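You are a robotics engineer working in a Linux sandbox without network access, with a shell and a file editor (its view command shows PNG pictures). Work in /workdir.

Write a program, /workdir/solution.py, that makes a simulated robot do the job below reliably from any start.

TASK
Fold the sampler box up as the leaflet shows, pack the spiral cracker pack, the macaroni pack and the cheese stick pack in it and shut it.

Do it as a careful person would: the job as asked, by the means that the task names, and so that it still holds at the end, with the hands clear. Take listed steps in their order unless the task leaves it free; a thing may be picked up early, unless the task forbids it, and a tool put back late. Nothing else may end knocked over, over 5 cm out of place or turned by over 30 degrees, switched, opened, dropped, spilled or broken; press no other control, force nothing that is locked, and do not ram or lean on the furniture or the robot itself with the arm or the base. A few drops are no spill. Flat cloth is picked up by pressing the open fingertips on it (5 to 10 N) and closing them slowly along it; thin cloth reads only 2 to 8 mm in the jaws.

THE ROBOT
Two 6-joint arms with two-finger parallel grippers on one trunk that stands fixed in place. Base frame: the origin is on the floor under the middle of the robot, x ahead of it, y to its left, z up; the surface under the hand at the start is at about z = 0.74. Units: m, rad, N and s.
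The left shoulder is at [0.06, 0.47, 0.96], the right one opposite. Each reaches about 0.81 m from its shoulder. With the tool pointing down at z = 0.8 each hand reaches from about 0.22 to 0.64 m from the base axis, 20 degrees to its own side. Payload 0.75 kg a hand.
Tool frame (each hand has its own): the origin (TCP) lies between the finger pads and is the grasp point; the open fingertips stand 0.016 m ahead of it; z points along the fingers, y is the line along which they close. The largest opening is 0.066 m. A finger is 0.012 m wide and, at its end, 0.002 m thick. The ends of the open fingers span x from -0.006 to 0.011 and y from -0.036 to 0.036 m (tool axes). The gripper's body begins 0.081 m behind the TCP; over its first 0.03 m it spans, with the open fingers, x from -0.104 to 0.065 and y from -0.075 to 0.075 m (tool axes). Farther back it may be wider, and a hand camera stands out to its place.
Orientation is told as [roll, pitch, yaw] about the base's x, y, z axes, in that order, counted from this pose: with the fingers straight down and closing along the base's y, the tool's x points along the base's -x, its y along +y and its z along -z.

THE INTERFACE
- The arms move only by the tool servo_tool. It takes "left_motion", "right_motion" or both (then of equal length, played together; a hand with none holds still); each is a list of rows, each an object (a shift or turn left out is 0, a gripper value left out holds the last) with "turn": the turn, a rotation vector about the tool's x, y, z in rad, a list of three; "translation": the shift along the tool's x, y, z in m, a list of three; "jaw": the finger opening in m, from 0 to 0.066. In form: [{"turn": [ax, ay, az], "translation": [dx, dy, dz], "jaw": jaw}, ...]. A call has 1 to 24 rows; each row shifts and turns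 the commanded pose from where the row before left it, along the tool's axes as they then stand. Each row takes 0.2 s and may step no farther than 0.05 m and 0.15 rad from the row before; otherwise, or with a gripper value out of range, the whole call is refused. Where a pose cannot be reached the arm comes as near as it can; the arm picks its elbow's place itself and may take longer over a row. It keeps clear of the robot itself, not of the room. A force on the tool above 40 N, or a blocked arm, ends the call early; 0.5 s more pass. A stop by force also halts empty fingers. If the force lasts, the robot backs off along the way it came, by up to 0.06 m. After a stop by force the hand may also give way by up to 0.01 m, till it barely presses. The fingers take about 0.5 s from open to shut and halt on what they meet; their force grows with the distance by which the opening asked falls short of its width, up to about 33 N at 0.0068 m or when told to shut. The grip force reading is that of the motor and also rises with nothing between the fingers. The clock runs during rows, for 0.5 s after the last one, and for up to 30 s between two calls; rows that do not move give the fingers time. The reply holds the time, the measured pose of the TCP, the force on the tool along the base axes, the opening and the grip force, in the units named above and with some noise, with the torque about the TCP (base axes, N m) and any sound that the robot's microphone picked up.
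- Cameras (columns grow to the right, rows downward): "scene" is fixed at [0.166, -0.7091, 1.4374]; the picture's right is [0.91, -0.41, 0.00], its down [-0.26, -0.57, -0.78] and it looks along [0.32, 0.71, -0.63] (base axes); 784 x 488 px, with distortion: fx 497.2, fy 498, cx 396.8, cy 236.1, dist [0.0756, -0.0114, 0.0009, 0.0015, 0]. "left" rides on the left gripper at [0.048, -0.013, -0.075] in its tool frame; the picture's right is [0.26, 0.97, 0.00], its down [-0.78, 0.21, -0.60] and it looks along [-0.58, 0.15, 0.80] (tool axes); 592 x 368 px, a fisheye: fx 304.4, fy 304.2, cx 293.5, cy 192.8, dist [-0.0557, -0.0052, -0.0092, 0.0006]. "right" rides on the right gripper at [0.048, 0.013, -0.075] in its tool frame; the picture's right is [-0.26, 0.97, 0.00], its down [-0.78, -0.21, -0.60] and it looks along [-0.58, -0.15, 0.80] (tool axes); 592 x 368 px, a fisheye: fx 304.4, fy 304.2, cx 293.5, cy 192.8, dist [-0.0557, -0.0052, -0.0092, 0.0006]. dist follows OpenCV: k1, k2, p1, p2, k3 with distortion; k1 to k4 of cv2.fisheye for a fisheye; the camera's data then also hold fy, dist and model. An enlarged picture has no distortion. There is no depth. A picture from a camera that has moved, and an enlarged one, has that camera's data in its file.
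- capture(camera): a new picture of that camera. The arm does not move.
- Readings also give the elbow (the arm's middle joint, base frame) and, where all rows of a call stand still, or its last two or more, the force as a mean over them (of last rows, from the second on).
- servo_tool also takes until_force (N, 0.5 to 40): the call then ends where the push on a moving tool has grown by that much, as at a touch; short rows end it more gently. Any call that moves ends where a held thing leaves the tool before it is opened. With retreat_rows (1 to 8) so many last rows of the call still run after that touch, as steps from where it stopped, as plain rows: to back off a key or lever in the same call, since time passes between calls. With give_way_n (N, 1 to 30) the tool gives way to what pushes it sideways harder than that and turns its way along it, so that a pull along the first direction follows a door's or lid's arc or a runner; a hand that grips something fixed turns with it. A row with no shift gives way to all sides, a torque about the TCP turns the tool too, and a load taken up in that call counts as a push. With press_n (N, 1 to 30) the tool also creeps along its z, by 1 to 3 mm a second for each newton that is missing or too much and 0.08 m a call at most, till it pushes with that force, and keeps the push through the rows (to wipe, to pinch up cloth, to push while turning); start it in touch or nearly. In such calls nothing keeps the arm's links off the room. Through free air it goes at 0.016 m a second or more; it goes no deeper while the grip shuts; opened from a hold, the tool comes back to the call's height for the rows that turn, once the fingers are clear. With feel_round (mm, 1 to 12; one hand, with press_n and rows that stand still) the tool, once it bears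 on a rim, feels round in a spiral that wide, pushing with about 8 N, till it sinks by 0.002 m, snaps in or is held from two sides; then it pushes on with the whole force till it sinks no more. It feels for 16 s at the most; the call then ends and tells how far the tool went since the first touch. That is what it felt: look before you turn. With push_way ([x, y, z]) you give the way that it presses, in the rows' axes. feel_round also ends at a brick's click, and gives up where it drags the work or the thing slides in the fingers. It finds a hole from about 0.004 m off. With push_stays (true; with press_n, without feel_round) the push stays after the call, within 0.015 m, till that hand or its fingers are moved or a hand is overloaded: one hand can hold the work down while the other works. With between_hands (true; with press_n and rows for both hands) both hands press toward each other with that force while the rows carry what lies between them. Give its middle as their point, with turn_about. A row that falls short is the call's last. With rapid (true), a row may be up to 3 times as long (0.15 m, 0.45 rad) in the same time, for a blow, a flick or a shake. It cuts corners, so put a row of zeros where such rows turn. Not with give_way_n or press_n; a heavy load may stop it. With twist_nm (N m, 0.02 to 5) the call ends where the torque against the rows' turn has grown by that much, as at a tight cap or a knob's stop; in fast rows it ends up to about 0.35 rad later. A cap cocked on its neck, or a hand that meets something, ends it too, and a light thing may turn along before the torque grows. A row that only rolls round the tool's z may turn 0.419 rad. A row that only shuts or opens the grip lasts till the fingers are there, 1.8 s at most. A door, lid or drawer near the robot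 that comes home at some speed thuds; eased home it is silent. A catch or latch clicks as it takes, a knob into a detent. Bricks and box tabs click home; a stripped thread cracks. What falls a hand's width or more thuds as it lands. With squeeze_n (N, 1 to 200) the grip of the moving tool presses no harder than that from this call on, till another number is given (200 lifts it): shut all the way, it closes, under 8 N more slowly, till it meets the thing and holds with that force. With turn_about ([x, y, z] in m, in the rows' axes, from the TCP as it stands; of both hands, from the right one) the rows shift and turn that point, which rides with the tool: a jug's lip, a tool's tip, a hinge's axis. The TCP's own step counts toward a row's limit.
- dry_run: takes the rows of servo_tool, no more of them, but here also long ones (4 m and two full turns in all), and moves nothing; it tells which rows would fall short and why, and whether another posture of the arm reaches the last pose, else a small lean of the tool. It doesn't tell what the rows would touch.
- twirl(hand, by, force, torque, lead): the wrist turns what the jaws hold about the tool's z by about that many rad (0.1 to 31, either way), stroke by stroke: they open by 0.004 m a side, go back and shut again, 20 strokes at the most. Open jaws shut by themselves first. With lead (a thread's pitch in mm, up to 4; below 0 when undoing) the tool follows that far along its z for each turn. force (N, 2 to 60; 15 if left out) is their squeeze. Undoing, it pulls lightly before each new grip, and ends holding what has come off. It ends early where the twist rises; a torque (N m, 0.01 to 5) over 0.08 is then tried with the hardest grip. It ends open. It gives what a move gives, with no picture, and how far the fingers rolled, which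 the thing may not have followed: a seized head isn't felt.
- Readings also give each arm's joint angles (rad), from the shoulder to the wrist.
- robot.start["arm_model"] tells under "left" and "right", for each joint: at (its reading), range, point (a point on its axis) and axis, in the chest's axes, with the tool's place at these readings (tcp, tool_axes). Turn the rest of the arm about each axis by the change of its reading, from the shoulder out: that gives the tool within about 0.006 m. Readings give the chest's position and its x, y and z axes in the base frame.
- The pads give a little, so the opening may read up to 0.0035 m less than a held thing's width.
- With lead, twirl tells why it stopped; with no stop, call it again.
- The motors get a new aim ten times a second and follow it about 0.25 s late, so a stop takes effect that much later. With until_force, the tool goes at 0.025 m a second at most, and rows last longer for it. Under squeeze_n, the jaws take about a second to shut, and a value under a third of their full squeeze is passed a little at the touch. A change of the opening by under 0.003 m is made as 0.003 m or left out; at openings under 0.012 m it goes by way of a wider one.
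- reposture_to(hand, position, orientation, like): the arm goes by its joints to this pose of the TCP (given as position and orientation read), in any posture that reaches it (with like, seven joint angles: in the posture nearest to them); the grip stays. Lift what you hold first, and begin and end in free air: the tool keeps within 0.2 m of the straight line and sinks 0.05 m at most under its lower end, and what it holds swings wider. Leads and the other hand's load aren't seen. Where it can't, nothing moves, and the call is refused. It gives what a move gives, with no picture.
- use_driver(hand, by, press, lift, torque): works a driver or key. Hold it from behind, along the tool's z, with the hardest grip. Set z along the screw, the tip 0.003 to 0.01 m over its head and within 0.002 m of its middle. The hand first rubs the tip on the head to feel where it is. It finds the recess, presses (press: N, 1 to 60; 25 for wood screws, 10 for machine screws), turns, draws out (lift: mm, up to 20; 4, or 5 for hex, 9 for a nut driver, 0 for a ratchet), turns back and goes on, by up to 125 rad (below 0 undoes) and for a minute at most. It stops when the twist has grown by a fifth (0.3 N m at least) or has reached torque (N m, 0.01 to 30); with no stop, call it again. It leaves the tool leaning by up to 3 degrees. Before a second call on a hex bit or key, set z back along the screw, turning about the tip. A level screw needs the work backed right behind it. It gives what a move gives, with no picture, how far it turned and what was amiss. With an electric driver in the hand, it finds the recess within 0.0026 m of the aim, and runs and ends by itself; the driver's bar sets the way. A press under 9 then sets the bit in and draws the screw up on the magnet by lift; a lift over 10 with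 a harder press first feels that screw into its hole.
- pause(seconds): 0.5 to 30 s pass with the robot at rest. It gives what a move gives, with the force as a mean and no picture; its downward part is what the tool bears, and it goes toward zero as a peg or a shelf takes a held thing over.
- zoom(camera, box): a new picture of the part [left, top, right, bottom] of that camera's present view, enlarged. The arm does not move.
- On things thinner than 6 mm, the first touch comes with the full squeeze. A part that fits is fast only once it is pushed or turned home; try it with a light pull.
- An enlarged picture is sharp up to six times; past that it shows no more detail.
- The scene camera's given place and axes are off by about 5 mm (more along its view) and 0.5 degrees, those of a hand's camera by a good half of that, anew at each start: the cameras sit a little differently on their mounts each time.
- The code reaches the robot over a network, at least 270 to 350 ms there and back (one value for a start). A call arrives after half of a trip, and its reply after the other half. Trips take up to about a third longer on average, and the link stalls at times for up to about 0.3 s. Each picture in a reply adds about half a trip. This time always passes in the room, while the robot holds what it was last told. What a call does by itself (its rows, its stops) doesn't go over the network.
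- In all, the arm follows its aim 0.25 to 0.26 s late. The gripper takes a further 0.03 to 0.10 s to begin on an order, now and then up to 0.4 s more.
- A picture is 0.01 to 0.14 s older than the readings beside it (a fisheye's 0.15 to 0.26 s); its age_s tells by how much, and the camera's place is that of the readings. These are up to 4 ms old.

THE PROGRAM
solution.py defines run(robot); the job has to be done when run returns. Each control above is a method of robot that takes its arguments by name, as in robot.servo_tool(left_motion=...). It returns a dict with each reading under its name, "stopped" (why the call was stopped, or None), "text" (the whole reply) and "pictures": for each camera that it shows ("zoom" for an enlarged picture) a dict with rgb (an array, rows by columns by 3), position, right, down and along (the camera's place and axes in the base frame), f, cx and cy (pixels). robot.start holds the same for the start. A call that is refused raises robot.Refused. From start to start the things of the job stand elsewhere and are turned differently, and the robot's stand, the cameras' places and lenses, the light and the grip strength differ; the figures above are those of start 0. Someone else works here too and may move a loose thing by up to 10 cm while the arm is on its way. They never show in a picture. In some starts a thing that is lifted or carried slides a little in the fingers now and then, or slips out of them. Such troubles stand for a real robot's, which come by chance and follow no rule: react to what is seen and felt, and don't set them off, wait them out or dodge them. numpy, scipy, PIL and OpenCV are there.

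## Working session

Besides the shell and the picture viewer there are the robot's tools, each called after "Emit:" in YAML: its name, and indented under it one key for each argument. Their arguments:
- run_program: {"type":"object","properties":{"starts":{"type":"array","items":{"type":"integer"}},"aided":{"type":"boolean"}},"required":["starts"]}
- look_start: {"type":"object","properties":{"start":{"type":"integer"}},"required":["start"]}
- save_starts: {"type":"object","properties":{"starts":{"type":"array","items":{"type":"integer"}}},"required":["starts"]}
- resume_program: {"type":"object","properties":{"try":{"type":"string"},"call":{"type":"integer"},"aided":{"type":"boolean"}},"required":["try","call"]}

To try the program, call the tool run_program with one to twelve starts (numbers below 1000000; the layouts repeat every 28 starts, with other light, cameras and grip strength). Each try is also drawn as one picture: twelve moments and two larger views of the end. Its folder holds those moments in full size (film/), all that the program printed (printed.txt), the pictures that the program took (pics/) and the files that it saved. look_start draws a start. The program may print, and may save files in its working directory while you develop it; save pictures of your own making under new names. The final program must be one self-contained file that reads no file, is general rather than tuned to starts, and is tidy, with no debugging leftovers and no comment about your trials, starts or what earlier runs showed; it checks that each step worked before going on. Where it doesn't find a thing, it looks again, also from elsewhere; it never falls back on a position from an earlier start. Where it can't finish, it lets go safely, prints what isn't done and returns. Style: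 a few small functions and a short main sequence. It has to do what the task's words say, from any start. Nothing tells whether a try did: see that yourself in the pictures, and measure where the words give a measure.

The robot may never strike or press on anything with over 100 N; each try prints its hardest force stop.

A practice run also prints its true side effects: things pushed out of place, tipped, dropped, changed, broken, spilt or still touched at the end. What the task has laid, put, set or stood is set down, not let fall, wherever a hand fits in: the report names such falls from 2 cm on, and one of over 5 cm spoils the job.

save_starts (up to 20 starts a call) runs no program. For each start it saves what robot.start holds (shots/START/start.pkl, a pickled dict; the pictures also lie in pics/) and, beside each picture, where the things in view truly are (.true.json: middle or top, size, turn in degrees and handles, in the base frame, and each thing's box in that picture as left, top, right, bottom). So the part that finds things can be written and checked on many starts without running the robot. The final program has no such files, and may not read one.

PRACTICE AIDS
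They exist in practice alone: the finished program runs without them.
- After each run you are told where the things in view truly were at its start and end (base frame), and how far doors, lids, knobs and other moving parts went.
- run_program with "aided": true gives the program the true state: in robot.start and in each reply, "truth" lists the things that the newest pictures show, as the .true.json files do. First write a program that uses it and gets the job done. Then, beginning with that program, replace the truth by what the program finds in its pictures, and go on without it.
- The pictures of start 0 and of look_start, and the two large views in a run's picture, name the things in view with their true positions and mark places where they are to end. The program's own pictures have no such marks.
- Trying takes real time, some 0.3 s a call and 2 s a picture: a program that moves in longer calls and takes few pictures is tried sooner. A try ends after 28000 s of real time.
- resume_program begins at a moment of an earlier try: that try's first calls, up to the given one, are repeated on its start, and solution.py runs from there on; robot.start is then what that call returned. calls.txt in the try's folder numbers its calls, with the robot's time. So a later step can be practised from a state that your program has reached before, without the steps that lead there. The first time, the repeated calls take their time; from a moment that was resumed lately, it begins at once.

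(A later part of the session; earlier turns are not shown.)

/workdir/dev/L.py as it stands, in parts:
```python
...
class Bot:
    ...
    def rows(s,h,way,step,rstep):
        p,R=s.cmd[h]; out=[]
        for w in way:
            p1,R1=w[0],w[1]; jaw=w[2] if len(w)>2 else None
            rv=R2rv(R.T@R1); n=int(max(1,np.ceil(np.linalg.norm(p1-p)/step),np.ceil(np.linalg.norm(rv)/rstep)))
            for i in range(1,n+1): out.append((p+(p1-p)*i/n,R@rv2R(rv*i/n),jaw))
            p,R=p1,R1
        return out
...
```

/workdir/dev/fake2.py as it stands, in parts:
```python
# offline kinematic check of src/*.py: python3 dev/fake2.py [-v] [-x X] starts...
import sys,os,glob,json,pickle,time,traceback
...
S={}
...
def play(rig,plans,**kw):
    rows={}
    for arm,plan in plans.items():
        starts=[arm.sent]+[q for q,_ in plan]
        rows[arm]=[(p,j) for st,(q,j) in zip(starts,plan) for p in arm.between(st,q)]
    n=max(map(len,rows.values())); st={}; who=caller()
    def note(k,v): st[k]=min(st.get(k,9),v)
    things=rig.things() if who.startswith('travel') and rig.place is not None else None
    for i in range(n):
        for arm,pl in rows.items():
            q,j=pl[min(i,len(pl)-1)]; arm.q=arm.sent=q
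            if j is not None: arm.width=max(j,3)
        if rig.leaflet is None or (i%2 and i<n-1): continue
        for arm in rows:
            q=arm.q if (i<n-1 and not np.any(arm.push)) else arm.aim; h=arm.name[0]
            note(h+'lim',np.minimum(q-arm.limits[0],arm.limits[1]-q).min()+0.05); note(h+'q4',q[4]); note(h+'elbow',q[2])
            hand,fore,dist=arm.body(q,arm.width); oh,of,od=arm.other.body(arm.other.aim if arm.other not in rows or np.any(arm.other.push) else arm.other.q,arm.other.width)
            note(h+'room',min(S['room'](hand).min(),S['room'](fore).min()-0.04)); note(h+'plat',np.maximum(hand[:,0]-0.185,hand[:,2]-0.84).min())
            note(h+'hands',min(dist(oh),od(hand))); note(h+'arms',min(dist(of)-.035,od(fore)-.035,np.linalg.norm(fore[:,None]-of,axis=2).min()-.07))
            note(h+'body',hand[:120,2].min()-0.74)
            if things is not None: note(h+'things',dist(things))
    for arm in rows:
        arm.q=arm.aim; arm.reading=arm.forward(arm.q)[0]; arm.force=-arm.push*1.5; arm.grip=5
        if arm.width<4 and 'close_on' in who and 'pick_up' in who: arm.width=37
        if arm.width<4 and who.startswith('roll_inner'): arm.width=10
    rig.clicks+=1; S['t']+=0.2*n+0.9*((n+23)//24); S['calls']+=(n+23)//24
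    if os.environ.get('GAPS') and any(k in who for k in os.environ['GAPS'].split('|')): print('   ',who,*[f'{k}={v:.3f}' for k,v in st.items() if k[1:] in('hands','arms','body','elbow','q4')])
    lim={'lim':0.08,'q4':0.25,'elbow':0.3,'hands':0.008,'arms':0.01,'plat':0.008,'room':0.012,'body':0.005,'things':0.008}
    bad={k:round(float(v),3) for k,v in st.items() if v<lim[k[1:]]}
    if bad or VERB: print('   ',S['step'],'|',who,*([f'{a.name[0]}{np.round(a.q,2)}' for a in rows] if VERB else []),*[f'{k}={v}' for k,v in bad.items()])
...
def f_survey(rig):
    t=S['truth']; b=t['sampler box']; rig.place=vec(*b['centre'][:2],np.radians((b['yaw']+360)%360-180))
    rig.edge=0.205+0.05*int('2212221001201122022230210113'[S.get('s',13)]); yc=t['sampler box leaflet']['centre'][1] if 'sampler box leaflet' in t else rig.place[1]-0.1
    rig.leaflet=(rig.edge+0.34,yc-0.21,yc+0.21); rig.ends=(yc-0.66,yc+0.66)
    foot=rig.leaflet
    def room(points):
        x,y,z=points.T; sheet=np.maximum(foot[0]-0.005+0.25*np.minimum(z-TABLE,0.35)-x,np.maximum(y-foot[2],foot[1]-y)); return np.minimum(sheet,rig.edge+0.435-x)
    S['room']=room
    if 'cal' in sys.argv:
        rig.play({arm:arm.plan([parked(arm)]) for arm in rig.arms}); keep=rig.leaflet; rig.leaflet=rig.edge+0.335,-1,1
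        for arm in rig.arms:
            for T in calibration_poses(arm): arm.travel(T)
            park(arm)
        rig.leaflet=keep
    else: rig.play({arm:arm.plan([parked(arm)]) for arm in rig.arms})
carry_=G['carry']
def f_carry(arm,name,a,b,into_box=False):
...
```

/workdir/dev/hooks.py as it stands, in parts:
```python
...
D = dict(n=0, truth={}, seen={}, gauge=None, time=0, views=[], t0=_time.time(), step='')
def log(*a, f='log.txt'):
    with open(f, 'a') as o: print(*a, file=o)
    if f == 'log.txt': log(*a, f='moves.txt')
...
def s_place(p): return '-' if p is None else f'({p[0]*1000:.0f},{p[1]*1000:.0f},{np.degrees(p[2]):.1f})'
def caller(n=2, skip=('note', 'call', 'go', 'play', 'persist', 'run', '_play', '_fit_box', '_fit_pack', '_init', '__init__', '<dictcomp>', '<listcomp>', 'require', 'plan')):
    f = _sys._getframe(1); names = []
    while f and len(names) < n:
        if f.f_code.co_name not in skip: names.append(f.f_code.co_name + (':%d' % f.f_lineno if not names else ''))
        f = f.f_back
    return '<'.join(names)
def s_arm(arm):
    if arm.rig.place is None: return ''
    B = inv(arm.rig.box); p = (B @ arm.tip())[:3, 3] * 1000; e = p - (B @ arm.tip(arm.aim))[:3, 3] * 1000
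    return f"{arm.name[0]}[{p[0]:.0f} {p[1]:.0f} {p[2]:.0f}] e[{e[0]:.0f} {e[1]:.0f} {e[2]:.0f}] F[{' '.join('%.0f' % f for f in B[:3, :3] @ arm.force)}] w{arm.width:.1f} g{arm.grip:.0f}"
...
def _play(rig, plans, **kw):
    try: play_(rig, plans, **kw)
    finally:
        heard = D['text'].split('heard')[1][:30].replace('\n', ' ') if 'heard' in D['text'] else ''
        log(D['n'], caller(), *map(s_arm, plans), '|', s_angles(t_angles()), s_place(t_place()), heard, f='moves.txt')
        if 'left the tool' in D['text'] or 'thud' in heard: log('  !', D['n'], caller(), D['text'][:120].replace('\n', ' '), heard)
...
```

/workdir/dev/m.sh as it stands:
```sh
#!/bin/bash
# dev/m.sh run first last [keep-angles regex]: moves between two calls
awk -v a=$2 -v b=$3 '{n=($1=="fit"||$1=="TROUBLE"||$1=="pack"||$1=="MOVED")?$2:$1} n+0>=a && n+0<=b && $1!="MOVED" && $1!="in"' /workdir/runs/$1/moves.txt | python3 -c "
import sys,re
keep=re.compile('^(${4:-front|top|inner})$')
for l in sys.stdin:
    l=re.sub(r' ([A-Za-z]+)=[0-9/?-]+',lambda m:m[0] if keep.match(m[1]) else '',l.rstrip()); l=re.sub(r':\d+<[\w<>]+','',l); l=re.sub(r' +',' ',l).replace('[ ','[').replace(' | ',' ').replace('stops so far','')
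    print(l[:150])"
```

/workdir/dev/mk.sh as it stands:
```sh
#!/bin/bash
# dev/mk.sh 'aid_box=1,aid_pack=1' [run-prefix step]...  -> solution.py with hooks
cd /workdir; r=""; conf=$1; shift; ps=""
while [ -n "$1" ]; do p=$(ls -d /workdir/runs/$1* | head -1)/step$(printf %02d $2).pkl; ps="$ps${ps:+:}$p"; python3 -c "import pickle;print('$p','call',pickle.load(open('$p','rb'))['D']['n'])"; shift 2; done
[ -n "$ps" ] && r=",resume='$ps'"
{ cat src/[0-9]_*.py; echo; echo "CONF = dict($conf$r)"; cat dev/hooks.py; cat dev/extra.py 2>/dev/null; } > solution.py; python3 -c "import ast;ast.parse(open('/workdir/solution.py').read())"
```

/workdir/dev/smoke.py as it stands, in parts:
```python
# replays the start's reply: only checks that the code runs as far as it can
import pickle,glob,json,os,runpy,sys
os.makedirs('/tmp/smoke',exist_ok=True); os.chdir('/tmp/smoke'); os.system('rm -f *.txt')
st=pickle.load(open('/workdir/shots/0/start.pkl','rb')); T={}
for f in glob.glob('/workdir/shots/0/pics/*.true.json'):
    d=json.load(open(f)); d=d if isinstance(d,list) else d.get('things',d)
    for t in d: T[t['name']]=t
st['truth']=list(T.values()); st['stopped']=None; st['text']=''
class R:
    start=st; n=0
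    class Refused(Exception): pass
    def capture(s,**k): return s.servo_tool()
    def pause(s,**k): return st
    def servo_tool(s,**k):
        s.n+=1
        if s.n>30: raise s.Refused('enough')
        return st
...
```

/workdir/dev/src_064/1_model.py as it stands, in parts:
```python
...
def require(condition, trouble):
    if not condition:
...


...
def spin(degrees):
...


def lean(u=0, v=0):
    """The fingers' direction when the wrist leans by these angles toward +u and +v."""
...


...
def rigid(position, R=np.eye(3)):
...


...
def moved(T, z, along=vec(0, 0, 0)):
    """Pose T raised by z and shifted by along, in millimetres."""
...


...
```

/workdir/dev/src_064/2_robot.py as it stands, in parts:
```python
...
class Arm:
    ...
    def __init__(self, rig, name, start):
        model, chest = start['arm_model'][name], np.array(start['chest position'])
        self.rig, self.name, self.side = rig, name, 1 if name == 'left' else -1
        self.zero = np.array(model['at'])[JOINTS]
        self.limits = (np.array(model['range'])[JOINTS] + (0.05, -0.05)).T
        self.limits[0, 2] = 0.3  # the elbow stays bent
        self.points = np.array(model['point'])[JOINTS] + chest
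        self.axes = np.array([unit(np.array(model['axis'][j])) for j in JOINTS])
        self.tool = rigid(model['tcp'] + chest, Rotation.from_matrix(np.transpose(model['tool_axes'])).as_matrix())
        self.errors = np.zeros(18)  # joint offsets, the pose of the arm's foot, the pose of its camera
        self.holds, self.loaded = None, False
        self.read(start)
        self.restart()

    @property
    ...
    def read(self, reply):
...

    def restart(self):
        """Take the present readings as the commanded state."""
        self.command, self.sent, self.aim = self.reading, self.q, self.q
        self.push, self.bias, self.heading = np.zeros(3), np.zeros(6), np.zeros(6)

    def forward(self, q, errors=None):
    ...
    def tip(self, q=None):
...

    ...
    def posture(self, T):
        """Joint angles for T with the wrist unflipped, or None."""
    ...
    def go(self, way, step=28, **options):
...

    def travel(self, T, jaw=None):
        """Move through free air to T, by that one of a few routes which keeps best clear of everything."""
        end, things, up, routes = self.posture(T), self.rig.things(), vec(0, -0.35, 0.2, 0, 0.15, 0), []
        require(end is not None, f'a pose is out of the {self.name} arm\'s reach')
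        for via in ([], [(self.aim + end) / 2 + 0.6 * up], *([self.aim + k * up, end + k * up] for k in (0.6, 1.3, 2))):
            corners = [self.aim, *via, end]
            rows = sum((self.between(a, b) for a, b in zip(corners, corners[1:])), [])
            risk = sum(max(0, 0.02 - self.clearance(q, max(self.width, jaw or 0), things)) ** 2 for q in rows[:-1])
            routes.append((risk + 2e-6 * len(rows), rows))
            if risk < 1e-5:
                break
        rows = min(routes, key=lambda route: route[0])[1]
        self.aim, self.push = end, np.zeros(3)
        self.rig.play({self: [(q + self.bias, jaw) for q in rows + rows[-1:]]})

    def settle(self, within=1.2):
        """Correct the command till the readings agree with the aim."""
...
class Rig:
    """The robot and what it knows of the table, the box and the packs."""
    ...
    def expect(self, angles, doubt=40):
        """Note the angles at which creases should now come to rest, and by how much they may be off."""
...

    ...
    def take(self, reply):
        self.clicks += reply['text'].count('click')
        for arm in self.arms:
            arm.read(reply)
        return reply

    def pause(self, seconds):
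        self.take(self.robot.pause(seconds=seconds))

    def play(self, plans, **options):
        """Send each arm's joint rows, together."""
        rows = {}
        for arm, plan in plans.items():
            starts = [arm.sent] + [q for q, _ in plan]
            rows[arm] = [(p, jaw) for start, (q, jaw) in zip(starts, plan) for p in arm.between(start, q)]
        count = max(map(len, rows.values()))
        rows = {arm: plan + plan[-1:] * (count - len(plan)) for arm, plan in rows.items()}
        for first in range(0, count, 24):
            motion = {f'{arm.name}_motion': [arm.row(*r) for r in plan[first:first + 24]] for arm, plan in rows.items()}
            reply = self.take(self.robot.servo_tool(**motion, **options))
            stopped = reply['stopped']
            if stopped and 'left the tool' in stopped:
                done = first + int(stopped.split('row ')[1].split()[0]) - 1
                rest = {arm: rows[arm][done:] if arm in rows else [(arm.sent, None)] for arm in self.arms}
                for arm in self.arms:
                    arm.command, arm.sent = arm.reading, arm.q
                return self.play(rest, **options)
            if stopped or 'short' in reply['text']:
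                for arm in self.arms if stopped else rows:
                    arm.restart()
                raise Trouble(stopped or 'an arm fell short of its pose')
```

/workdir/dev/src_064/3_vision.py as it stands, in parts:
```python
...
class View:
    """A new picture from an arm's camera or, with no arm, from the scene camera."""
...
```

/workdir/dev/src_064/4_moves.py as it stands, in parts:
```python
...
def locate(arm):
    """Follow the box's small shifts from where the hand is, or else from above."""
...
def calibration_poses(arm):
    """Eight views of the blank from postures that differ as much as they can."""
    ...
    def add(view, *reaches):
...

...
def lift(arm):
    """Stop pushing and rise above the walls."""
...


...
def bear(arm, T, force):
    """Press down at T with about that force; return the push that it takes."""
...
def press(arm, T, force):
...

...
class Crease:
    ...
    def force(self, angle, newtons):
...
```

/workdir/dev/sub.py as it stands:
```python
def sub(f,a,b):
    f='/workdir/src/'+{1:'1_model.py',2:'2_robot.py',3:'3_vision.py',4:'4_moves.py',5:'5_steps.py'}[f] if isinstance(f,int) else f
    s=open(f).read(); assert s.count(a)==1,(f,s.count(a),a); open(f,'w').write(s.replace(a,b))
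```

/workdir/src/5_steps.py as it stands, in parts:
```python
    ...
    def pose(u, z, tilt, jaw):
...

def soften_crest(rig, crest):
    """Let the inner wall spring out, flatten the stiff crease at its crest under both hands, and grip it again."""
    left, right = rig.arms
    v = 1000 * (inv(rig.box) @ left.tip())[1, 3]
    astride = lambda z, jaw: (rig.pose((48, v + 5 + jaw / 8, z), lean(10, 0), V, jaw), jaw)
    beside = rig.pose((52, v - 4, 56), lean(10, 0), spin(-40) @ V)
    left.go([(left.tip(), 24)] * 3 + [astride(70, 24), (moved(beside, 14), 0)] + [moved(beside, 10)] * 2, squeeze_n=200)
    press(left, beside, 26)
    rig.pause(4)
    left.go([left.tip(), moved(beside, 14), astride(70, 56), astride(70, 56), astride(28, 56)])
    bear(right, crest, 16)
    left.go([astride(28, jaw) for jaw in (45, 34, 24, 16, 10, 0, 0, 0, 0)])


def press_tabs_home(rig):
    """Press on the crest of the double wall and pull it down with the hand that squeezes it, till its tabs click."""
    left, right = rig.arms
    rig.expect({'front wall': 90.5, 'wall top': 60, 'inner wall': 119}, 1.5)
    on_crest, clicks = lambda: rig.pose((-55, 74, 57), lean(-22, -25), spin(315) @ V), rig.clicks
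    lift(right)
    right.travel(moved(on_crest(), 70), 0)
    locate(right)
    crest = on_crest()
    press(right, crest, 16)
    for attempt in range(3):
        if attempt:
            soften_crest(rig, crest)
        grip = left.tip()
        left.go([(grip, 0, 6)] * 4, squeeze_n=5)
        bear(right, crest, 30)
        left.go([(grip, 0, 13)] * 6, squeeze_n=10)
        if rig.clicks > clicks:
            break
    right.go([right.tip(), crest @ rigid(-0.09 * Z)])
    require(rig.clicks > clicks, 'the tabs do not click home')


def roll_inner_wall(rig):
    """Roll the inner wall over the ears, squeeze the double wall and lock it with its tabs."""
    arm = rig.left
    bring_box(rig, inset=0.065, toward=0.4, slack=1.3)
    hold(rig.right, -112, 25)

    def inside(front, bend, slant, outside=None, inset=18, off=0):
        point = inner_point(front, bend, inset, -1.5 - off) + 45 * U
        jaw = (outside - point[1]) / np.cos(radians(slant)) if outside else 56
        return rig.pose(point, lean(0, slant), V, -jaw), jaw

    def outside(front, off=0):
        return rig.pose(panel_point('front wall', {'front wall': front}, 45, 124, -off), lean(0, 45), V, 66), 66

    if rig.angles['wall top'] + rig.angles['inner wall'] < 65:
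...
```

```bash
cd /workdir && rm dev/extra.py && cat > /tmp/e3.py <<'EOF'
import sys; sys.path.insert(0,'dev')
from sub import sub
sub(2,'''        self.read(start)
        self.restart()
''','''        self.read(start)
        self.restart(self.q, np.zeros(3))
''')
sub(2,'''    def restart(self):
        """Take the present readings as the commanded state."""
        self.command, self.sent, self.aim = self.reading, self.q, self.q
        self.push, self.bias, self.heading = np.zeros(3), np.zeros(6), np.zeros(6)
''','''    def restart(self, aim, push):
        """Take the present readings as the commanded state, as the robot does after a stop."""
        self.command, self.sent, self.aim, self.push = self.reading, self.q, aim, push
        self.bias, self.heading = np.zeros((2, 6))
''')
sub(2,'''                rest = {arm: rows[arm][done:] if arm in rows else [(arm.sent, None)] for arm in self.arms}
                for arm in self.arms:
                    arm.command, arm.sent = arm.reading, arm.q
                return self.play(rest, **options)
            if stopped or 'short' in reply['text']:
                for arm in self.arms if stopped else rows:
                    arm.restart()
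''','''                for arm in self.arms:
                    rows[arm] = [(q - arm.bias, jaw) for q, jaw in rows.get(arm, [])[done:] or [(arm.sent, None)]]
                    arm.restart(arm.aim, arm.push)
                return self.play(rows, **options)
            if stopped or 'short' in reply['text']:
                for arm in self.arms if stopped else rows:
                    arm.restart(arm.q, np.zeros(3))
''')
sub(2,'''        self.rig.play({self: [(q + self.bias, jaw) for q in rows + rows[-1:]]})
''','''        self.rig.play({self: [(q + self.bias, jaw) for q in rows + rows[-1:]]})
        self.bias = self.bias + 0.3 * np.clip(self.aim - self.q, -0.04, 0.04)
''')
sub(4,'''        for T in calibration_poses(arm):
            arm.travel(T, 66)
            add(View(rig, arm), 40, 25, 15, 8, 4, 3)
''','''        for T in calibration_poses(arm):
            if arm.posture(T) is not None:
                arm.travel(T, 66)
                add(View(rig, arm), 40, 25, 15, 8, 4, 3)
''')
s=open('src/5_steps.py').read()
a=s.index('def soften_crest'); b=s.index('def roll_inner_wall')
new='''def press_tabs_home(rig):
    """Press on the crest of the double wall and pull it down with the hand that squeezes it, till its tabs click.

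    If that is not enough, both hands press on the crest, which also softens its crease for the next try.
    """
    left, right = rig.arms
    rig.expect({'front wall': 90.5, 'wall top': 60, 'inner wall': 119}, 1.5)
    on_crest, clicks = lambda: rig.pose((-55, 74, 57), lean(-22, -25), spin(315) @ V), rig.clicks
    lift(right)
    right.travel(moved(on_crest(), 70), 0)
    locate(right)
    crest = on_crest()
    press(right, crest, 16)
    for _ in range(3):
        grip = left.tip()
        left.go([(grip, 0, 6)] * 4, squeeze_n=5)
        bear(right, crest, 29)
        left.go([(grip, 0, 13)] * 6, squeeze_n=10)
        if rig.clicks > clicks:
            break
        v = 1000 * (inv(rig.box) @ left.tip())[1, 3]
        astride = lambda z, jaw: (rig.pose((50, v + 5 + jaw / 8, z), lean(z / 4, 0), V, jaw), jaw)
        beside = rig.pose((58, v - 4, 56), lean(18, 0), spin(-40) @ V)
        left.go([(left.tip(), 24)] * 3 + [astride(68, 24), (moved(beside, 12), 0)] + [moved(beside, 10)] * 2,
                squeeze_n=200)
        press(left, beside, 28)
        rig.pause(4)
        if rig.clicks > clicks:
            break
        left.go([left.tip(), moved(beside, 12), astride(68, 56), astride(68, 56), astride(28, 56)])
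        bear(right, crest, 16)
        left.go([astride(28, jaw) for jaw in (45, 34, 24, 16, 10, 0, 0, 0, 0)])
    right.go([right.tip(), crest @ rigid(-0.09 * Z)])
    require(rig.clicks > clicks, 'the tabs do not click home')


'''
open('src/5_steps.py','w').write(s[:a]+new+s[b:])
s=open('dev/fake2.py').read()
s=s.replace("rig.clicks+=1;","rig.clicks+=(not os.environ.get('NOCLICK') or S['calls']%17==0);")
open('dev/fake2.py','w').write(s)
EOF
python3 /tmp/e3.py; NOCLICK=1 ONLY='inner wall' GAPS='press_tabs' python3 dev/fake2.py 4 2>&1 | cut -c1-150 | sed -n '5,16p'; python3 dev/smoke.py | tail -1
```

```text
    bear:981<press<press_tabs_home rq4=0.599 relbow=1.190 rhands=0.032 rarms=0.078 rbody=0.094
    bear:987<press<press_tabs_home rq4=0.599 relbow=1.190 rhands=0.032 rarms=0.078 rbody=0.094
    press_tabs_home:1408<roll_inner_wall<lock_front lq4=1.279 lelbow=1.085 lhands=0.032 larms=0.078 lbody=0.102
    bear:981<press_tabs_home<roll_inner_wall rq4=0.599 relbow=1.190 rhands=0.032 rarms=0.078 rbody=0.094
    press_tabs_home:1410<roll_inner_wall<lock_front lq4=1.279 lelbow=1.085 lhands=0.032 larms=0.078 lbody=0.102
    press_tabs_home:1425<roll_inner_wall<lock_front rq4=0.603 relbow=1.200 rhands=0.024 rarms=0.078 rbody=0.057
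  robot 121s calls 44 pics 11 cpu 1s
stopped enough
```

```bash
cd /workdir && sed -i "s/S\['calls'\]%17==0/False/" dev/fake2.py && NOCLICK=1 ONLY='inner wall' GAPS='press_tabs' python3 dev/fake2.py 4 2>&1 | cut -c1-150 | sed -n '10,16p'; dev/mk.sh 'aid_box=0,aid_pack=0,until=10,stop=1' 064_start29 9
```

```text
    press_tabs_home:1416<roll_inner_wall<lock_front lq4=1.278 lelbow=0.731 lhands=0.029 larms=0.072 lbody=0.089
    press:992<press_tabs_home<roll_inner_wall lq4=1.630 lelbow=0.736 lhands=0.049 larms=0.110 lbody=0.130
    bear:981<press<press_tabs_home lq4=1.615 lelbow=0.742 lhands=0.051 larms=0.107 lbody=0.123
    press_tabs_home:1422<roll_inner_wall<lock_front lq4=1.279 lelbow=0.731 lhands=0.033 larms=0.072 lbody=0.102
    bear:981<press_tabs_home<roll_inner_wall rq4=0.599 relbow=1.190 rhands=0.033 rarms=0.072 rbody=0.094
    bear:987<press_tabs_home<roll_inner_wall rq4=0.599 relbow=1.190 rhands=0.033 rarms=0.072 rbody=0.094
    press_tabs_home:1424<roll_inner_wall<lock_front lq4=1.228 lelbow=1.058 lhands=0.033 larms=0.074 lbody=0.110
/workdir/runs/064_start29/step09.pkl call 309
```

Emit:
resume_program:
  try: "runs/064_start29"
  call: 309
  aided: true

```text
start 29: the program ran to its end; ended at 783 s after 24 calls; force stops 0; side effects: sampler roll is still touched; picture: runs/069_start29/film.png
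truly, at the start (base frame, m): sampler box middle [0.476, 0.129, 0.741], turned 164.0 degrees; spiral cracker pack middle [0.59, 0.436, 0.754], turned -40.0 degrees; sampler box inside top [0.476, 0.127, 0.743], turned 164.0 degrees; macaroni pack middle [0.68, 0.304, 0.754], turned 14.0 degrees; cheese stick pack middle [0.411, -0.349, 0.754], turned 105.0 degrees; sampler box right lid wing middle [0.321, -0.048, 0.741], turned to 0.0 degrees (shut 90.0, open 0.0); sampler box lid middle [0.42, -0.073, 0.741], turned to 0.0 degrees (shut 90.0, open 0.0); sampler box right back ear middle [0.339, 0.056, 0.741], turned to 0.0 degrees (shut 90.0, open 0.0); sampler box lid flap middle [0.394, -0.166, 0.741], turned to 0.0 degrees (shut 90.0, open 0.0); sampler box back wall middle [0.447, 0.026, 0.741], turned to -0.0 degrees (shut 90.0, open 0.0); sampler box left lid wing middle [0.517, -0.103, 0.741], turned to 0.0 degrees (shut 90.0, open 0.0); sampler box right side middle [0.368, 0.159, 0.741], turned to 0.0 degrees (shut 90.0, open 0.0); sampler box left back ear middle [0.555, -0.004, 0.741], turned to 0.0 degrees (shut 90.0, open 0.0); spacer sleeve middle [0.245, 1.045, 0.76], turned -90.0 degrees; steel thumb nut middle [0.315, 1.05, 0.747], turned -90.0 degrees; sampler box leaflet middle [0.698, -0.043, 0.89], turned -90.0 degrees
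truly, at the end (base frame, m): sampler box middle [0.374, 0.026, 0.743], turned 169.0 degrees; spiral cracker pack middle [0.59, 0.436, 0.754], turned -40.0 degrees; sampler box inside top [0.374, 0.024, 0.744], turned 169.0 degrees; macaroni pack middle [0.68, 0.304, 0.754], turned 14.0 degrees; cheese stick pack middle [0.418, -0.409, 0.754], turned 106.0 degrees; sampler box right front ear middle [0.334, 0.114, 0.766], turned to 89.6 degrees (shut 90.0, open 0.0); sampler box wall top middle [0.389, 0.103, 0.794], turned to 72.3 degrees (shut 90.0, open 0.0); sampler box inner wall middle [0.389, 0.099, 0.769], turned to 106.5 degrees (shut 90.0, open 0.0); sampler box front wall middle [0.39, 0.106, 0.767], turned to 89.6 degrees (shut 90.0, open 0.0); sampler box right side middle [0.29, 0.043, 0.768], turned to 91.7 degrees (shut 90.0, open 0.0); sampler box left front ear middle [0.445, 0.092, 0.766], turned to 89.6 degrees (shut 90.0, open 0.0); sampler box right back ear middle [0.303, -0.038, 0.768], turned to 92.5 degrees (shut 90.0, open 0.0); sampler box left side middle [0.458, 0.009, 0.768], turned to 91.7 degrees (shut 90.0, open 0.0); sampler box left back ear middle [0.415, -0.061, 0.768], turned to 93.1 degrees (shut 90.0, open 0.0); sampler box back wall middle [0.353, -0.08, 0.744], turned to -1.1 degrees (shut 90.0, open 0.0); sampler box lid middle [0.333, -0.18, 0.743], turned to -0.4 degrees (shut 90.0, open 0.0)
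truly, parts that move: sampler box right lid wing turns from 90 (shut) to 0 (open) degrees: 0 at the start, 0 to 0.4 on the way, 0.3 at the end; sampler box lid turns from 90 (shut) to 0 (open) degrees: 0 at the start, -0.5 to 0.2 on the way, -0.4 at the end; sampler box right back ear turns from 90 (shut) to 0 (open) degrees: 0 at the start, 0 to 92.6 on the way, 92.5 at the end; sampler box lid flap turns from 90 (shut) to 0 (open) degrees: 0 at the start, 0 to 0 on the way, 0 at the end; sampler box back wall turns from 90 (shut) to 0 (open) degrees: -0 at the start, -1.5 to 0.1 on the way, -1.1 at the end; sampler box left lid wing turns from 90 (shut) to 0 (open) degrees: 0 at the start, 0 to 0.4 on the way, 0.4 at the end; sampler box right side turns from 90 (shut) to 0 (open) degrees: 0 at the start, 0 to 91.9 on the way, 91.7 at the end; sampler box left back ear turns from 90 (shut) to 0 (open) degrees: 0 at the start, 0 to 93.4 on the way, 93.1 at the end
stopped
```

```bash
cd /workdir && dev/m.sh 069_start29 318 345 | cut -c1-150
```

```text
318 travel r[-57 74 121] e[-2 -0 -6] F[-3 -8 1] w0.0 g18 inner=121 (388,38,0.4)
 fit 319 locate 0.3 m105 w0.01 err [0.4 3.6 -0.1]
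320 press r[-56 72 61] e[-1 -2 -3] F[1 2 2] w0.0 g18 front=90 top=58 inner=121 (388,38,0.3)
321 settle r[-54 74 63] e[1 0 -1] F[-4 -8 1] w0.0 g18 front=90 top=58 inner=121 (388,38,0.4)
322 bear r[-53 75 57] e[2 1 0] F[-1 -5 14] w0.0 g18 front=90 top=58 inner=121 (388,38,0.4)
323 press_tabs_home l[50 76 21] e[-2 0 -7] F[2 -3 7] w9.1 g4 front=90 top=63 inner=116 (389,38,0.5)
324 bear r[-53 75 57] e[2 1 -0] F[-0 1 32] w0.0 g18 front=90 top=69 inner=111 (389,38,0.8)
325 press_tabs_home l[48 77 14] e[-3 2 -14] F[2 -4 11] w9.0 g8 front=90 top=71 inner=109 (390,39,1.3)
326 press_tabs_home l[43 62 58] e[-15 -12 -8] F[-11 0 -5] w16.4 g23 front=90 top=71 inner=108 (376,28,-8.0)
327 press l[44 61 57] e[-14 -12 -6] F[-5 -4 -2] w16.7 g23 front=90 top=71 inner=108 (376,28,-8.1)
328 settle l[43 62 57] e[-15 -12 -6] F[-7 -10 -9] w16.9 g23 front=90 top=70 inner=108 (377,29,-7.7)
329 settle l[45 63 60] e[-13 -10 -3] F[-15 -3 -12] w17.5 g23 front=90 top=70 inner=109 (381,30,-6.4)
330 settle l[57 72 59] e[-1 -2 -4] F[10 -13 -4] w4.8 g0 front=90 top=70 inner=108 (389,34,-4.2)
332 bear l[56 90 30] e[-2 16 -26] F[2 3 12] w0.0 g19 r[-47 74 56] e[8 -0 -1] F[3 3 33] w0.0 g19 front=90 top=71 inner=108 (389,34,-4.2)
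332 bear l[56 90 30] e[-2 16 -26] F[2 3 12] w0.0 g19 front=90 top=71 inner=108 (389,34,-4.2)
333 roll_inner_wall l[52 109 96] e[-5 4 -5] F[0 -0 -2] w65.9 g0 front=90 top=72 inner=106 (378,27,-11.1)
 TROUBLE 333 the fingers find nothing to press on bear:1475 front=90 top=72 inner=106
```

```bash
cd /workdir && python3 - <<'EOF'
import sys; sys.path.insert(0,'dev')
from sub import sub
sub(5,'''        left.go([(left.tip(), 24)] * 3 + [astride(68, 24), (moved(beside, 12), 0)] + [moved(beside, 10)] * 2,
                squeeze_n=200)
''','''        left.go([(left.tip(), 24)] * 3 + [astride(80, 24)] * 3 + [(moved(beside, 24), 0)], squeeze_n=200)
''')
sub(5,"moved(beside, 12), astride(68, 56), astride(68, 56), astride(28, 56)])","moved(beside, 24), astride(80, 56), astride(80, 56), astride(28, 56)])")
EOF
NOCLICK=1 ONLY='inner wall' GAPS='press_tabs' python3 dev/fake2.py 4 20 2>&1 | cut -c1-150 | grep -E "press_tabs_home:14(1[3-9]|2[0-2])" | sort -u; dev/mk.sh 'aid_box=0,aid_pack=0,until=10,stop=1' 064_start29 9
```

```text
    press_tabs_home:1416<roll_inner_wall<lock_front lq4=1.216 lelbow=0.788 lhands=0.030 larms=0.077 lbody=0.097
    press_tabs_home:1416<roll_inner_wall<lock_front lq4=1.227 lelbow=0.753 lhands=0.030 larms=0.075 lbody=0.097
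    press_tabs_home:1416<roll_inner_wall<lock_front lq4=1.278 lelbow=0.715 lhands=0.029 larms=0.072 lbody=0.089
    press_tabs_home:1421<roll_inner_wall<lock_front lq4=1.254 lelbow=0.712 lhands=0.032 larms=0.076 lbody=0.103
    press_tabs_home:1421<roll_inner_wall<lock_front lq4=1.266 lelbow=0.670 lhands=0.032 larms=0.074 lbody=0.102
    press_tabs_home:1421<roll_inner_wall<lock_front lq4=1.279 lelbow=0.624 lhands=0.032 larms=0.072 lbody=0.102
  TROUBLE roll the inner wall over a pose is out of the left arm's reach plan:348<go:367<press_tabs_home:1416<roll_inner_wall:1459
/workdir/runs/064_start29/step09.pkl call 309
```

Emit:
resume_program:
  try: "runs/064_start29"
  call: 309
  aided: true

```text
start 29: the program ran to its end; ended at 810 s after 34 calls; force stops 0; side effects: none; picture: runs/070_start29/film.png
truly, at the start (base frame, m): sampler box middle [0.476, 0.129, 0.741], turned 164.0 degrees; spiral cracker pack middle [0.59, 0.436, 0.754], turned -40.0 degrees; sampler box inside top [0.476, 0.127, 0.743], turned 164.0 degrees; macaroni pack middle [0.68, 0.304, 0.754], turned 14.0 degrees; cheese stick pack middle [0.411, -0.349, 0.754], turned 105.0 degrees; sampler box right lid wing middle [0.321, -0.048, 0.741], turned to 0.0 degrees (shut 90.0, open 0.0); sampler box lid middle [0.42, -0.073, 0.741], turned to 0.0 degrees (shut 90.0, open 0.0); sampler box right back ear middle [0.339, 0.056, 0.741], turned to 0.0 degrees (shut 90.0, open 0.0); sampler box lid flap middle [0.394, -0.166, 0.741], turned to 0.0 degrees (shut 90.0, open 0.0); sampler box back wall middle [0.447, 0.026, 0.741], turned to -0.0 degrees (shut 90.0, open 0.0); sampler box left lid wing middle [0.517, -0.103, 0.741], turned to 0.0 degrees (shut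 90.0, open 0.0); sampler box right side middle [0.368, 0.159, 0.741], turned to 0.0 degrees (shut 90.0, open 0.0); sampler box left back ear middle [0.555, -0.004, 0.741], turned to 0.0 degrees (shut 90.0, open 0.0); spacer sleeve middle [0.245, 1.045, 0.76], turned -90.0 degrees; steel thumb nut middle [0.315, 1.05, 0.747], turned -90.0 degrees; sampler box leaflet middle [0.698, -0.043, 0.89], turned -90.0 degrees
truly, at the end (base frame, m): sampler box middle [0.385, 0.041, 0.741], turned -179.0 degrees; spiral cracker pack middle [0.59, 0.436, 0.754], turned -40.0 degrees; sampler box inside top [0.385, 0.039, 0.743], turned -179.0 degrees; macaroni pack middle [0.68, 0.304, 0.754], turned 14.0 degrees; cheese stick pack middle [0.418, -0.409, 0.754], turned 106.0 degrees; sampler box wall top middle [0.384, 0.12, 0.792], turned to 91.1 degrees (shut 90.0, open 0.0); sampler box inner wall middle [0.384, 0.116, 0.767], turned to 88.1 degrees (shut 90.0, open 0.0); sampler box front wall middle [0.384, 0.123, 0.767], turned to 89.5 degrees (shut 90.0, open 0.0); sampler box right side middle [0.299, 0.039, 0.767], turned to 91.5 degrees (shut 90.0, open 0.0); sampler box right back ear middle [0.329, -0.037, 0.766], turned to 92.5 degrees (shut 90.0, open 0.0); sampler box left side middle [0.471, 0.043, 0.767], turned to 91.5 degrees (shut 90.0, open 0.0); sampler box left back ear middle [0.444, -0.034, 0.766], turned to 93.1 degrees (shut 90.0, open 0.0); sampler box back wall middle [0.387, -0.066, 0.742], turned to 0.0 degrees (shut 90.0, open 0.0); sampler box lid middle [0.389, -0.168, 0.742], turned to -0.0 degrees (shut 90.0, open 0.0); sampler box right lid wing middle [0.287, -0.173, 0.742], turned to 0.3 degrees (shut 90.0, open 0.0); sampler box lid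 flap middle [0.391, -0.266, 0.742], turned to 0.3 degrees (shut 90.0, open 0.0)
truly, parts that move: sampler box right lid wing turns from 90 (shut) to 0 (open) degrees: 0 at the start, 0 to 0.4 on the way, 0.3 at the end; sampler box lid turns from 90 (shut) to 0 (open) degrees: 0 at the start, -0.1 to 0.2 on the way, -0 at the end; sampler box right back ear turns from 90 (shut) to 0 (open) degrees: 0 at the start, 0 to 92.6 on the way, 92.5 at the end; sampler box lid flap turns from 90 (shut) to 0 (open) degrees: 0 at the start, 0 to 0.3 on the way, 0.3 at the end; sampler box back wall turns from 90 (shut) to 0 (open) degrees: -0 at the start, -0.8 to -0 on the way, 0 at the end; sampler box left lid wing turns from 90 (shut) to 0 (open) degrees: 0 at the start, 0 to 0.4 on the way, 0.4 at the end; sampler box right side turns from 90 (shut) to 0 (open) degrees: 0 at the start, 0 to 91.9 on the way, 91.5 at the end; sampler box left back ear turns from 90 (shut) to 0 (open) degrees: 0 at the start, 0 to 93.4 on the way, 93.1 at the end
```

```bash
cd /workdir && dev/m.sh 070_start29 318 365 | cut -c1-150
```

```text
 fit 318 locate 0.3 m104 w0.01 err [0.2 1.5 0.1]
319 press r[-56 73 62] e[-1 -1 -2] F[1 1 2] w0.0 g18 front=90 top=59 inner=121 (388,39,-0.0)
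320 settle r[-54 74 63] e[1 0 -1] F[-4 -8 1] w0.0 g18 front=90 top=59 inner=121 (388,39,-0.1)
321 bear r[-54 74 57] e[1 0 0] F[-1 -1 15] w0.0 g18 front=90 top=59 inner=120 (388,39,-0.1)
322 press_tabs_home l[52 76 26] e[0 -0 1] F[1 -1 12] w8.3 g14 front=90 top=60 inner=119 (388,39,-0.1)
323 bear r[-54 75 57] e[1 1 -0] F[-1 -2 30] w0.0 g19 front=90 top=68 inner=112 (388,39,-0.1)
324 press_tabs_home l[48 78 11] e[-3 1 -13] F[4 -6 13] w9.0 g9 front=90 top=70 inner=110 (388,39,0.4)
325 press_tabs_home l[60 74 78] e[2 0 -2] F[1 -1 -0] w0.0 g18 front=90 top=70 inner=108 (389,39,0.5)
326 press l[59 75 61] e[1 1 -2] F[2 -3 1] w0.0 g18 front=90 top=70 inner=108 (389,39,0.5)
327 settle l[59 75 63] e[1 1 -0] F[-10 7 -0] w0.0 g18 front=90 top=70 inner=108 (389,39,0.5)
328 bear l[59 74 58] e[1 1 2] F[-5 5 31] w0.0 g18 front=90 top=70 inner=108 (389,39,0.5)
330 press_tabs_home l[48 64 26] e[-2 2 -2] F[8 -7 -3] w55.9 g0 front=90 top=70 inner=107 (389,40,0.5)
331 bear r[-53 76 59] e[2 2 2] F[-1 -1 15] w0.0 g18 front=90 top=56 inner=76 (389,40,0.5)
332 press_tabs_home l[47 79 26] e[-3 -4 -2] F[6 -7 -0] w8.4 g22 front=90 top=69 inner=111 (389,41,0.9)
333 press_tabs_home l[43 81 17] e[-4 2 -9] F[-1 1 6] w9.2 g4 front=90 top=70 inner=110 (390,41,1.2)
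334 bear r[-53 74 55] e[2 0 -2] F[0 0 29] w0.0 g18 front=90 top=86 inner=95 (390,42,1.3) : click, click
335 press_tabs_home l[43 80 13] e[-4 2 -12] F[4 -4 10] w9.0 g8 front=90 top=92 inner=88 (390,42,1.3)
336 press_tabs_home r[-83 36 129] e[3 -2 -4] F[3 7 -1] w0.0 g18 front=90 top=93 inner=88 (390,42,1.4)
337 travel r[-90 -458 261] e[-1 2 1] F[4 1 2] w0.0 g18 front=90 top=93 inner=88 (389,42,1.1)
338 roll_inner_wall l[40 83 79] e[-2 1 -2] F[-0 1 -2] w40.0 g0 front=90 top=91 inner=88 (389,42,1.0)
339 lift l[39 82 93] e[-1 -1 -2] F[-0 -1 -2] w40.0 g0 front=90 top=91 inner=88 (389,42,1.0)
340 travel l[2 25 128] e[-1 -2 2] F[-8 7 0] w65.9 g0 front=90 top=91 inner=88 (389,42,1.1)
 fit 341 inspect 2.6 m102 w0.00 m102 w0.00 err [0.4 -2.1 0.3] front=86/90
342 travel l[-52 51 152] e[-1 2 -2] F[4 -6 0] w65.9 g0 front=90 top=91 inner=88 (389,42,1.1)
 fit 343 inspect 0.4 m305 w0.00 m303 w0.00 err [-1.3 -1.1 0.4]
```

```bash
cd /workdir && cat > dev/extra.py <<'EOF'
def tab(note, rig):
    t = {n: D['truth'][n]['now'] for n in ('front wall', 'wall top', 'inner wall')}; f, a, b = np.radians(np.cumsum(list(t.values())))
    v = 81.5 + 51 * np.cos(f) + 7 * np.cos(a) + 51.9 * np.cos(b); z = 1.5 + 51 * np.sin(f) + 7 * np.sin(a) + 51.9 * np.sin(b)
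    log(note, D['n'], *t.values(), f'v={v:.2f} z={z:.2f}', D['n'] - D['seen']['inner wall'], s_arm(rig.left), f'R{rig.right.force[2]:.0f}', rig.clicks, f='tab.txt')
def press_tabs_home(rig):
    left, right = rig.arms
    rig.expect({'front wall': 90.5, 'wall top': 60, 'inner wall': 119}, 1.5)
    on_crest, clicks = lambda: rig.pose((-55, 74, 57), lean(-22, -25), spin(315) @ V), rig.clicks
    lift(right); right.travel(moved(on_crest(), 70), 0); locate(right); crest = on_crest()
    press(right, crest, 16); tab('pressed', rig)
    grip = left.tip()
    left.go([(grip, 0)] * 6, squeeze_n=5); tab('sq5', rig)
    bear(right, crest, 30); tab('bear', rig)
    for turn in range(2):
        for sq in (5, 3, 2, 1, 1, 2, 3, 5, 8):
            left.go([(grip, 0)] * 8, squeeze_n=sq); tab(f'sq{sq}', rig)
            if rig.clicks > clicks: break
        if rig.clicks > clicks: break
        left.go([(grip, 13)] * 5); tab('open', rig)
        left.go([(grip, 0)] * 10, squeeze_n=2); tab('shut', rig)
    right.go([right.tip(), crest @ rigid(-0.09 * Z)])
    require(rig.clicks > clicks, 'the tabs do not click home')
EOF
dev/mk.sh 'aid_box=0,aid_pack=0,until=10,stop=1' 064_start29 9
```

```text
/workdir/runs/064_start29/step09.pkl call 309
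```

Emit:
resume_program:
  try: "runs/064_start29"
  call: 309
  aided: true

```text
start 29: the program ran to its end; ended at 811 s after 33 calls; force stops 0; side effects: none; picture: runs/071_start29/film.png
truly, at the start (base frame, m): sampler box middle [0.476, 0.129, 0.741], turned 164.0 degrees; spiral cracker pack middle [0.59, 0.436, 0.754], turned -40.0 degrees; sampler box inside top [0.476, 0.127, 0.743], turned 164.0 degrees; macaroni pack middle [0.68, 0.304, 0.754], turned 14.0 degrees; cheese stick pack middle [0.411, -0.349, 0.754], turned 105.0 degrees; sampler box right lid wing middle [0.321, -0.048, 0.741], turned to 0.0 degrees (shut 90.0, open 0.0); sampler box lid middle [0.42, -0.073, 0.741], turned to 0.0 degrees (shut 90.0, open 0.0); sampler box right back ear middle [0.339, 0.056, 0.741], turned to 0.0 degrees (shut 90.0, open 0.0); sampler box lid flap middle [0.394, -0.166, 0.741], turned to 0.0 degrees (shut 90.0, open 0.0); sampler box back wall middle [0.447, 0.026, 0.741], turned to -0.0 degrees (shut 90.0, open 0.0); sampler box left lid wing middle [0.517, -0.103, 0.741], turned to 0.0 degrees (shut 90.0, open 0.0); sampler box right side middle [0.368, 0.159, 0.741], turned to 0.0 degrees (shut 90.0, open 0.0); sampler box left back ear middle [0.555, -0.004, 0.741], turned to 0.0 degrees (shut 90.0, open 0.0); spacer sleeve middle [0.245, 1.045, 0.76], turned -90.0 degrees; steel thumb nut middle [0.315, 1.05, 0.747], turned -90.0 degrees; sampler box leaflet middle [0.698, -0.043, 0.89], turned -90.0 degrees
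truly, at the end (base frame, m): sampler box middle [0.382, 0.037, 0.742], turned 178.0 degrees; spiral cracker pack middle [0.59, 0.436, 0.754], turned -40.0 degrees; sampler box inside top [0.382, 0.036, 0.743], turned 178.0 degrees; macaroni pack middle [0.68, 0.304, 0.754], turned 14.0 degrees; cheese stick pack middle [0.418, -0.409, 0.754], turned 106.0 degrees; sampler box wall top middle [0.385, 0.116, 0.793], turned to 79.4 degrees (shut 90.0, open 0.0); sampler box inner wall middle [0.384, 0.112, 0.769], turned to 99.6 degrees (shut 90.0, open 0.0); sampler box right side middle [0.296, 0.04, 0.767], turned to 91.5 degrees (shut 90.0, open 0.0); sampler box front wall middle [0.385, 0.119, 0.767], turned to 89.6 degrees (shut 90.0, open 0.0); sampler box left front ear middle [0.441, 0.114, 0.766], turned to 89.6 degrees (shut 90.0, open 0.0); sampler box right back ear middle [0.323, -0.038, 0.766], turned to 92.5 degrees (shut 90.0, open 0.0); sampler box left side middle [0.468, 0.035, 0.767], turned to 91.5 degrees (shut 90.0, open 0.0); sampler box left back ear middle [0.437, -0.041, 0.766], turned to 93.4 degrees (shut 90.0, open 0.0); sampler box back wall middle [0.379, -0.07, 0.742], turned to -0.1 degrees (shut 90.0, open 0.0); sampler box lid middle [0.376, -0.172, 0.741], turned to 0.1 degrees (shut 90.0, open 0.0); sampler box right lid wing middle [0.275, -0.172, 0.742], turned to 0.3 degrees (shut 90.0, open 0.0)
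truly, parts that move: sampler box right lid wing turns from 90 (shut) to 0 (open) degrees: 0 at the start, 0 to 0.4 on the way, 0.3 at the end; sampler box lid turns from 90 (shut) to 0 (open) degrees: 0 at the start, -0.3 to 0.2 on the way, 0.1 at the end; sampler box right back ear turns from 90 (shut) to 0 (open) degrees: 0 at the start, 0 to 92.6 on the way, 92.5 at the end; sampler box lid flap turns from 90 (shut) to 0 (open) degrees: 0 at the start, 0 to 0 on the way, 0 at the end; sampler box back wall turns from 90 (shut) to 0 (open) degrees: -0 at the start, -1.4 to -0 on the way, -0.1 at the end; sampler box left lid wing turns from 90 (shut) to 0 (open) degrees: 0 at the start, 0 to 0.4 on the way, 0.4 at the end; sampler box right side turns from 90 (shut) to 0 (open) degrees: 0 at the start, 0 to 91.9 on the way, 91.5 at the end; sampler box left back ear turns from 90 (shut) to 0 (open) degrees: 0 at the start, 0 to 93.4 on the way, 93.4 at the end
```

```bash
cd /workdir && cat runs/071_start29/tab.txt; grep TROUBLE runs/071_start29/log.txt
```

```text
pressed 321 90.5 58.9 120.5 v=74.94 z=4.16 0 l[50 75 27] e[0 2 -1] F[-4 5 6] w8.1 g23 R15 0
sq5 322 90.5 59.7 119.5 v=74.71 z=4.08 0 l[50 74 27] e[-0 -0 0] F[-1 2 -3] w8.8 g6 R15 0
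bear 323 90.1 68.0 111.9 v=74.92 z=3.21 0 l[50 75 26] e[-0 0 -1] F[-0 2 -4] w9.0 g6 R32 0
sq5 324 90.0 69.6 110.4 v=74.94 z=3.04 0 l[51 75 27] e[1 1 -0] F[-1 1 -4] w9.0 g6 R34 0
sq3 325 89.8 70.8 108.2 v=73.99 z=2.94 0 l[50 75 27] e[0 0 -0] F[-3 3 -4] w9.7 g3 R35 0
sq2 326 89.8 71.4 107.4 v=73.78 z=2.87 0 l[51 75 27] e[1 -0 0] F[-3 3 -3] w9.8 g3 R35 0
sq1 327 89.8 71.5 107.3 v=73.78 z=2.86 0 l[50 75 28] e[0 0 0] F[-3 3 -3] w9.8 g3 R36 0
sq1 328 89.8 71.5 107.3 v=73.78 z=2.86 0 l[50 75 28] e[0 0 0] F[-2 3 -3] w9.8 g2 R35 0
sq2 329 89.8 71.5 107.3 v=73.78 z=2.86 0 l[51 74 28] e[1 -0 1] F[-2 2 -3] w9.8 g2 R35 0
sq3 330 89.8 71.5 107.3 v=73.78 z=2.86 0 l[51 75 27] e[1 -0 -0] F[-2 2 -2] w9.8 g2 R35 0
sq5 331 89.8 71.5 107.3 v=73.78 z=2.86 0 l[51 75 28] e[1 -0 1] F[2 -1 -2] w9.7 g4 R35 0
sq8 332 89.8 71.6 107.6 v=74.14 z=2.84 0 l[51 74 28] e[1 -0 1] F[2 -0 -3] w9.4 g6 R35 0
open 333 89.6 72.1 106.7 v=73.76 z=2.82 0 l[51 74 27] e[1 -0 0] F[3 -2 -1] w13.4 g0 R34 0
shut 334 89.7 72.2 106.6 v=73.75 z=2.79 0 l[50 75 28] e[0 0 0] F[1 -1 -0] w9.8 g2 R35 0
sq5 335 89.7 80.9 99.5 v=74.95 z=1.74 0 l[50 74 28] e[-0 -0 0] F[2 -1 0] w8.8 g12 R33 2
```

```bash
cd /workdir && cat > /tmp/e4.py <<'EOF'
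import sys; sys.path.insert(0,'dev')
from sub import sub
s=open('src/5_steps.py').read()
a=s.index('def press_tabs_home'); b=s.index('def roll_inner_wall')
new='''def press_tabs_home(rig):
    """Press on the crest of the double wall while the hand that grips it works it down, till its tabs are home."""
    left, right = rig.arms
    rig.expect({'front wall': 90.5, 'wall top': 60, 'inner wall': 119}, 1.5)
    on_crest, clicks = lambda: rig.pose((-55, 74, 57), lean(-22, -25), spin(315) @ V), rig.clicks
    lift(right)
    right.travel(moved(on_crest(), 70), 0)
    locate(right)
    crest, grip = on_crest(), left.tip()
    press(right, crest, 16)
    left.go([(grip, 0)] * 5, squeeze_n=5)
    bear(right, crest, 31)
    for _ in range(6):
        clicked = rig.clicks > clicks
        for squeeze, pull in ((3, 0), (10, 12), (200, 17)):
            left.go([(grip, 0, pull)] * 6, squeeze_n=squeeze)
        left.go([(left.tip(), 15)] * 2 + [(grip, 15)] * 2)
        if clicked:
            break
    right.go([right.tip(), crest @ rigid(-0.09 * Z)])
    require(rig.clicks > clicks, 'the tabs do not click home')


'''
open('src/5_steps.py','w').write(s[:a]+new+s[b:])
EOF
python3 /tmp/e4.py
cat > dev/extra.py <<'EOF'
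def tab(note, rig):
    t = {n: D['truth'][n]['now'] for n in ('front wall', 'wall top', 'inner wall')}; f, a, b = np.radians(np.cumsum(list(t.values())))
    v = 81.5 + 51 * np.cos(f) + 7 * np.cos(a) + 51.9 * np.cos(b); z = 1.5 + 51 * np.sin(f) + 7 * np.sin(a) + 51.9 * np.sin(b)
    log(note, D['n'], *t.values(), f'v={v:.2f} z={z:.2f}', D['n'] - D['seen']['inner wall'], s_arm(rig.left), f'R{rig.right.force[2]:.0f}', rig.clicks, f='tab.txt')
def _play2(rig, plans, **kw):
    _play(rig, plans, **kw)
    if 'press_tabs' in caller(4): tab(kw.get('squeeze_n'), rig)
Rig.play = _play2
EOF
sed -i "s/'persist', 'run', '_play',/'persist', 'run', '_play', '_play2',/" dev/hooks.py
dev/mk.sh 'aid_box=0,aid_pack=0,until=10,stop=1' 064_start29 9
```

```text
/workdir/runs/064_start29/step09.pkl call 309
```

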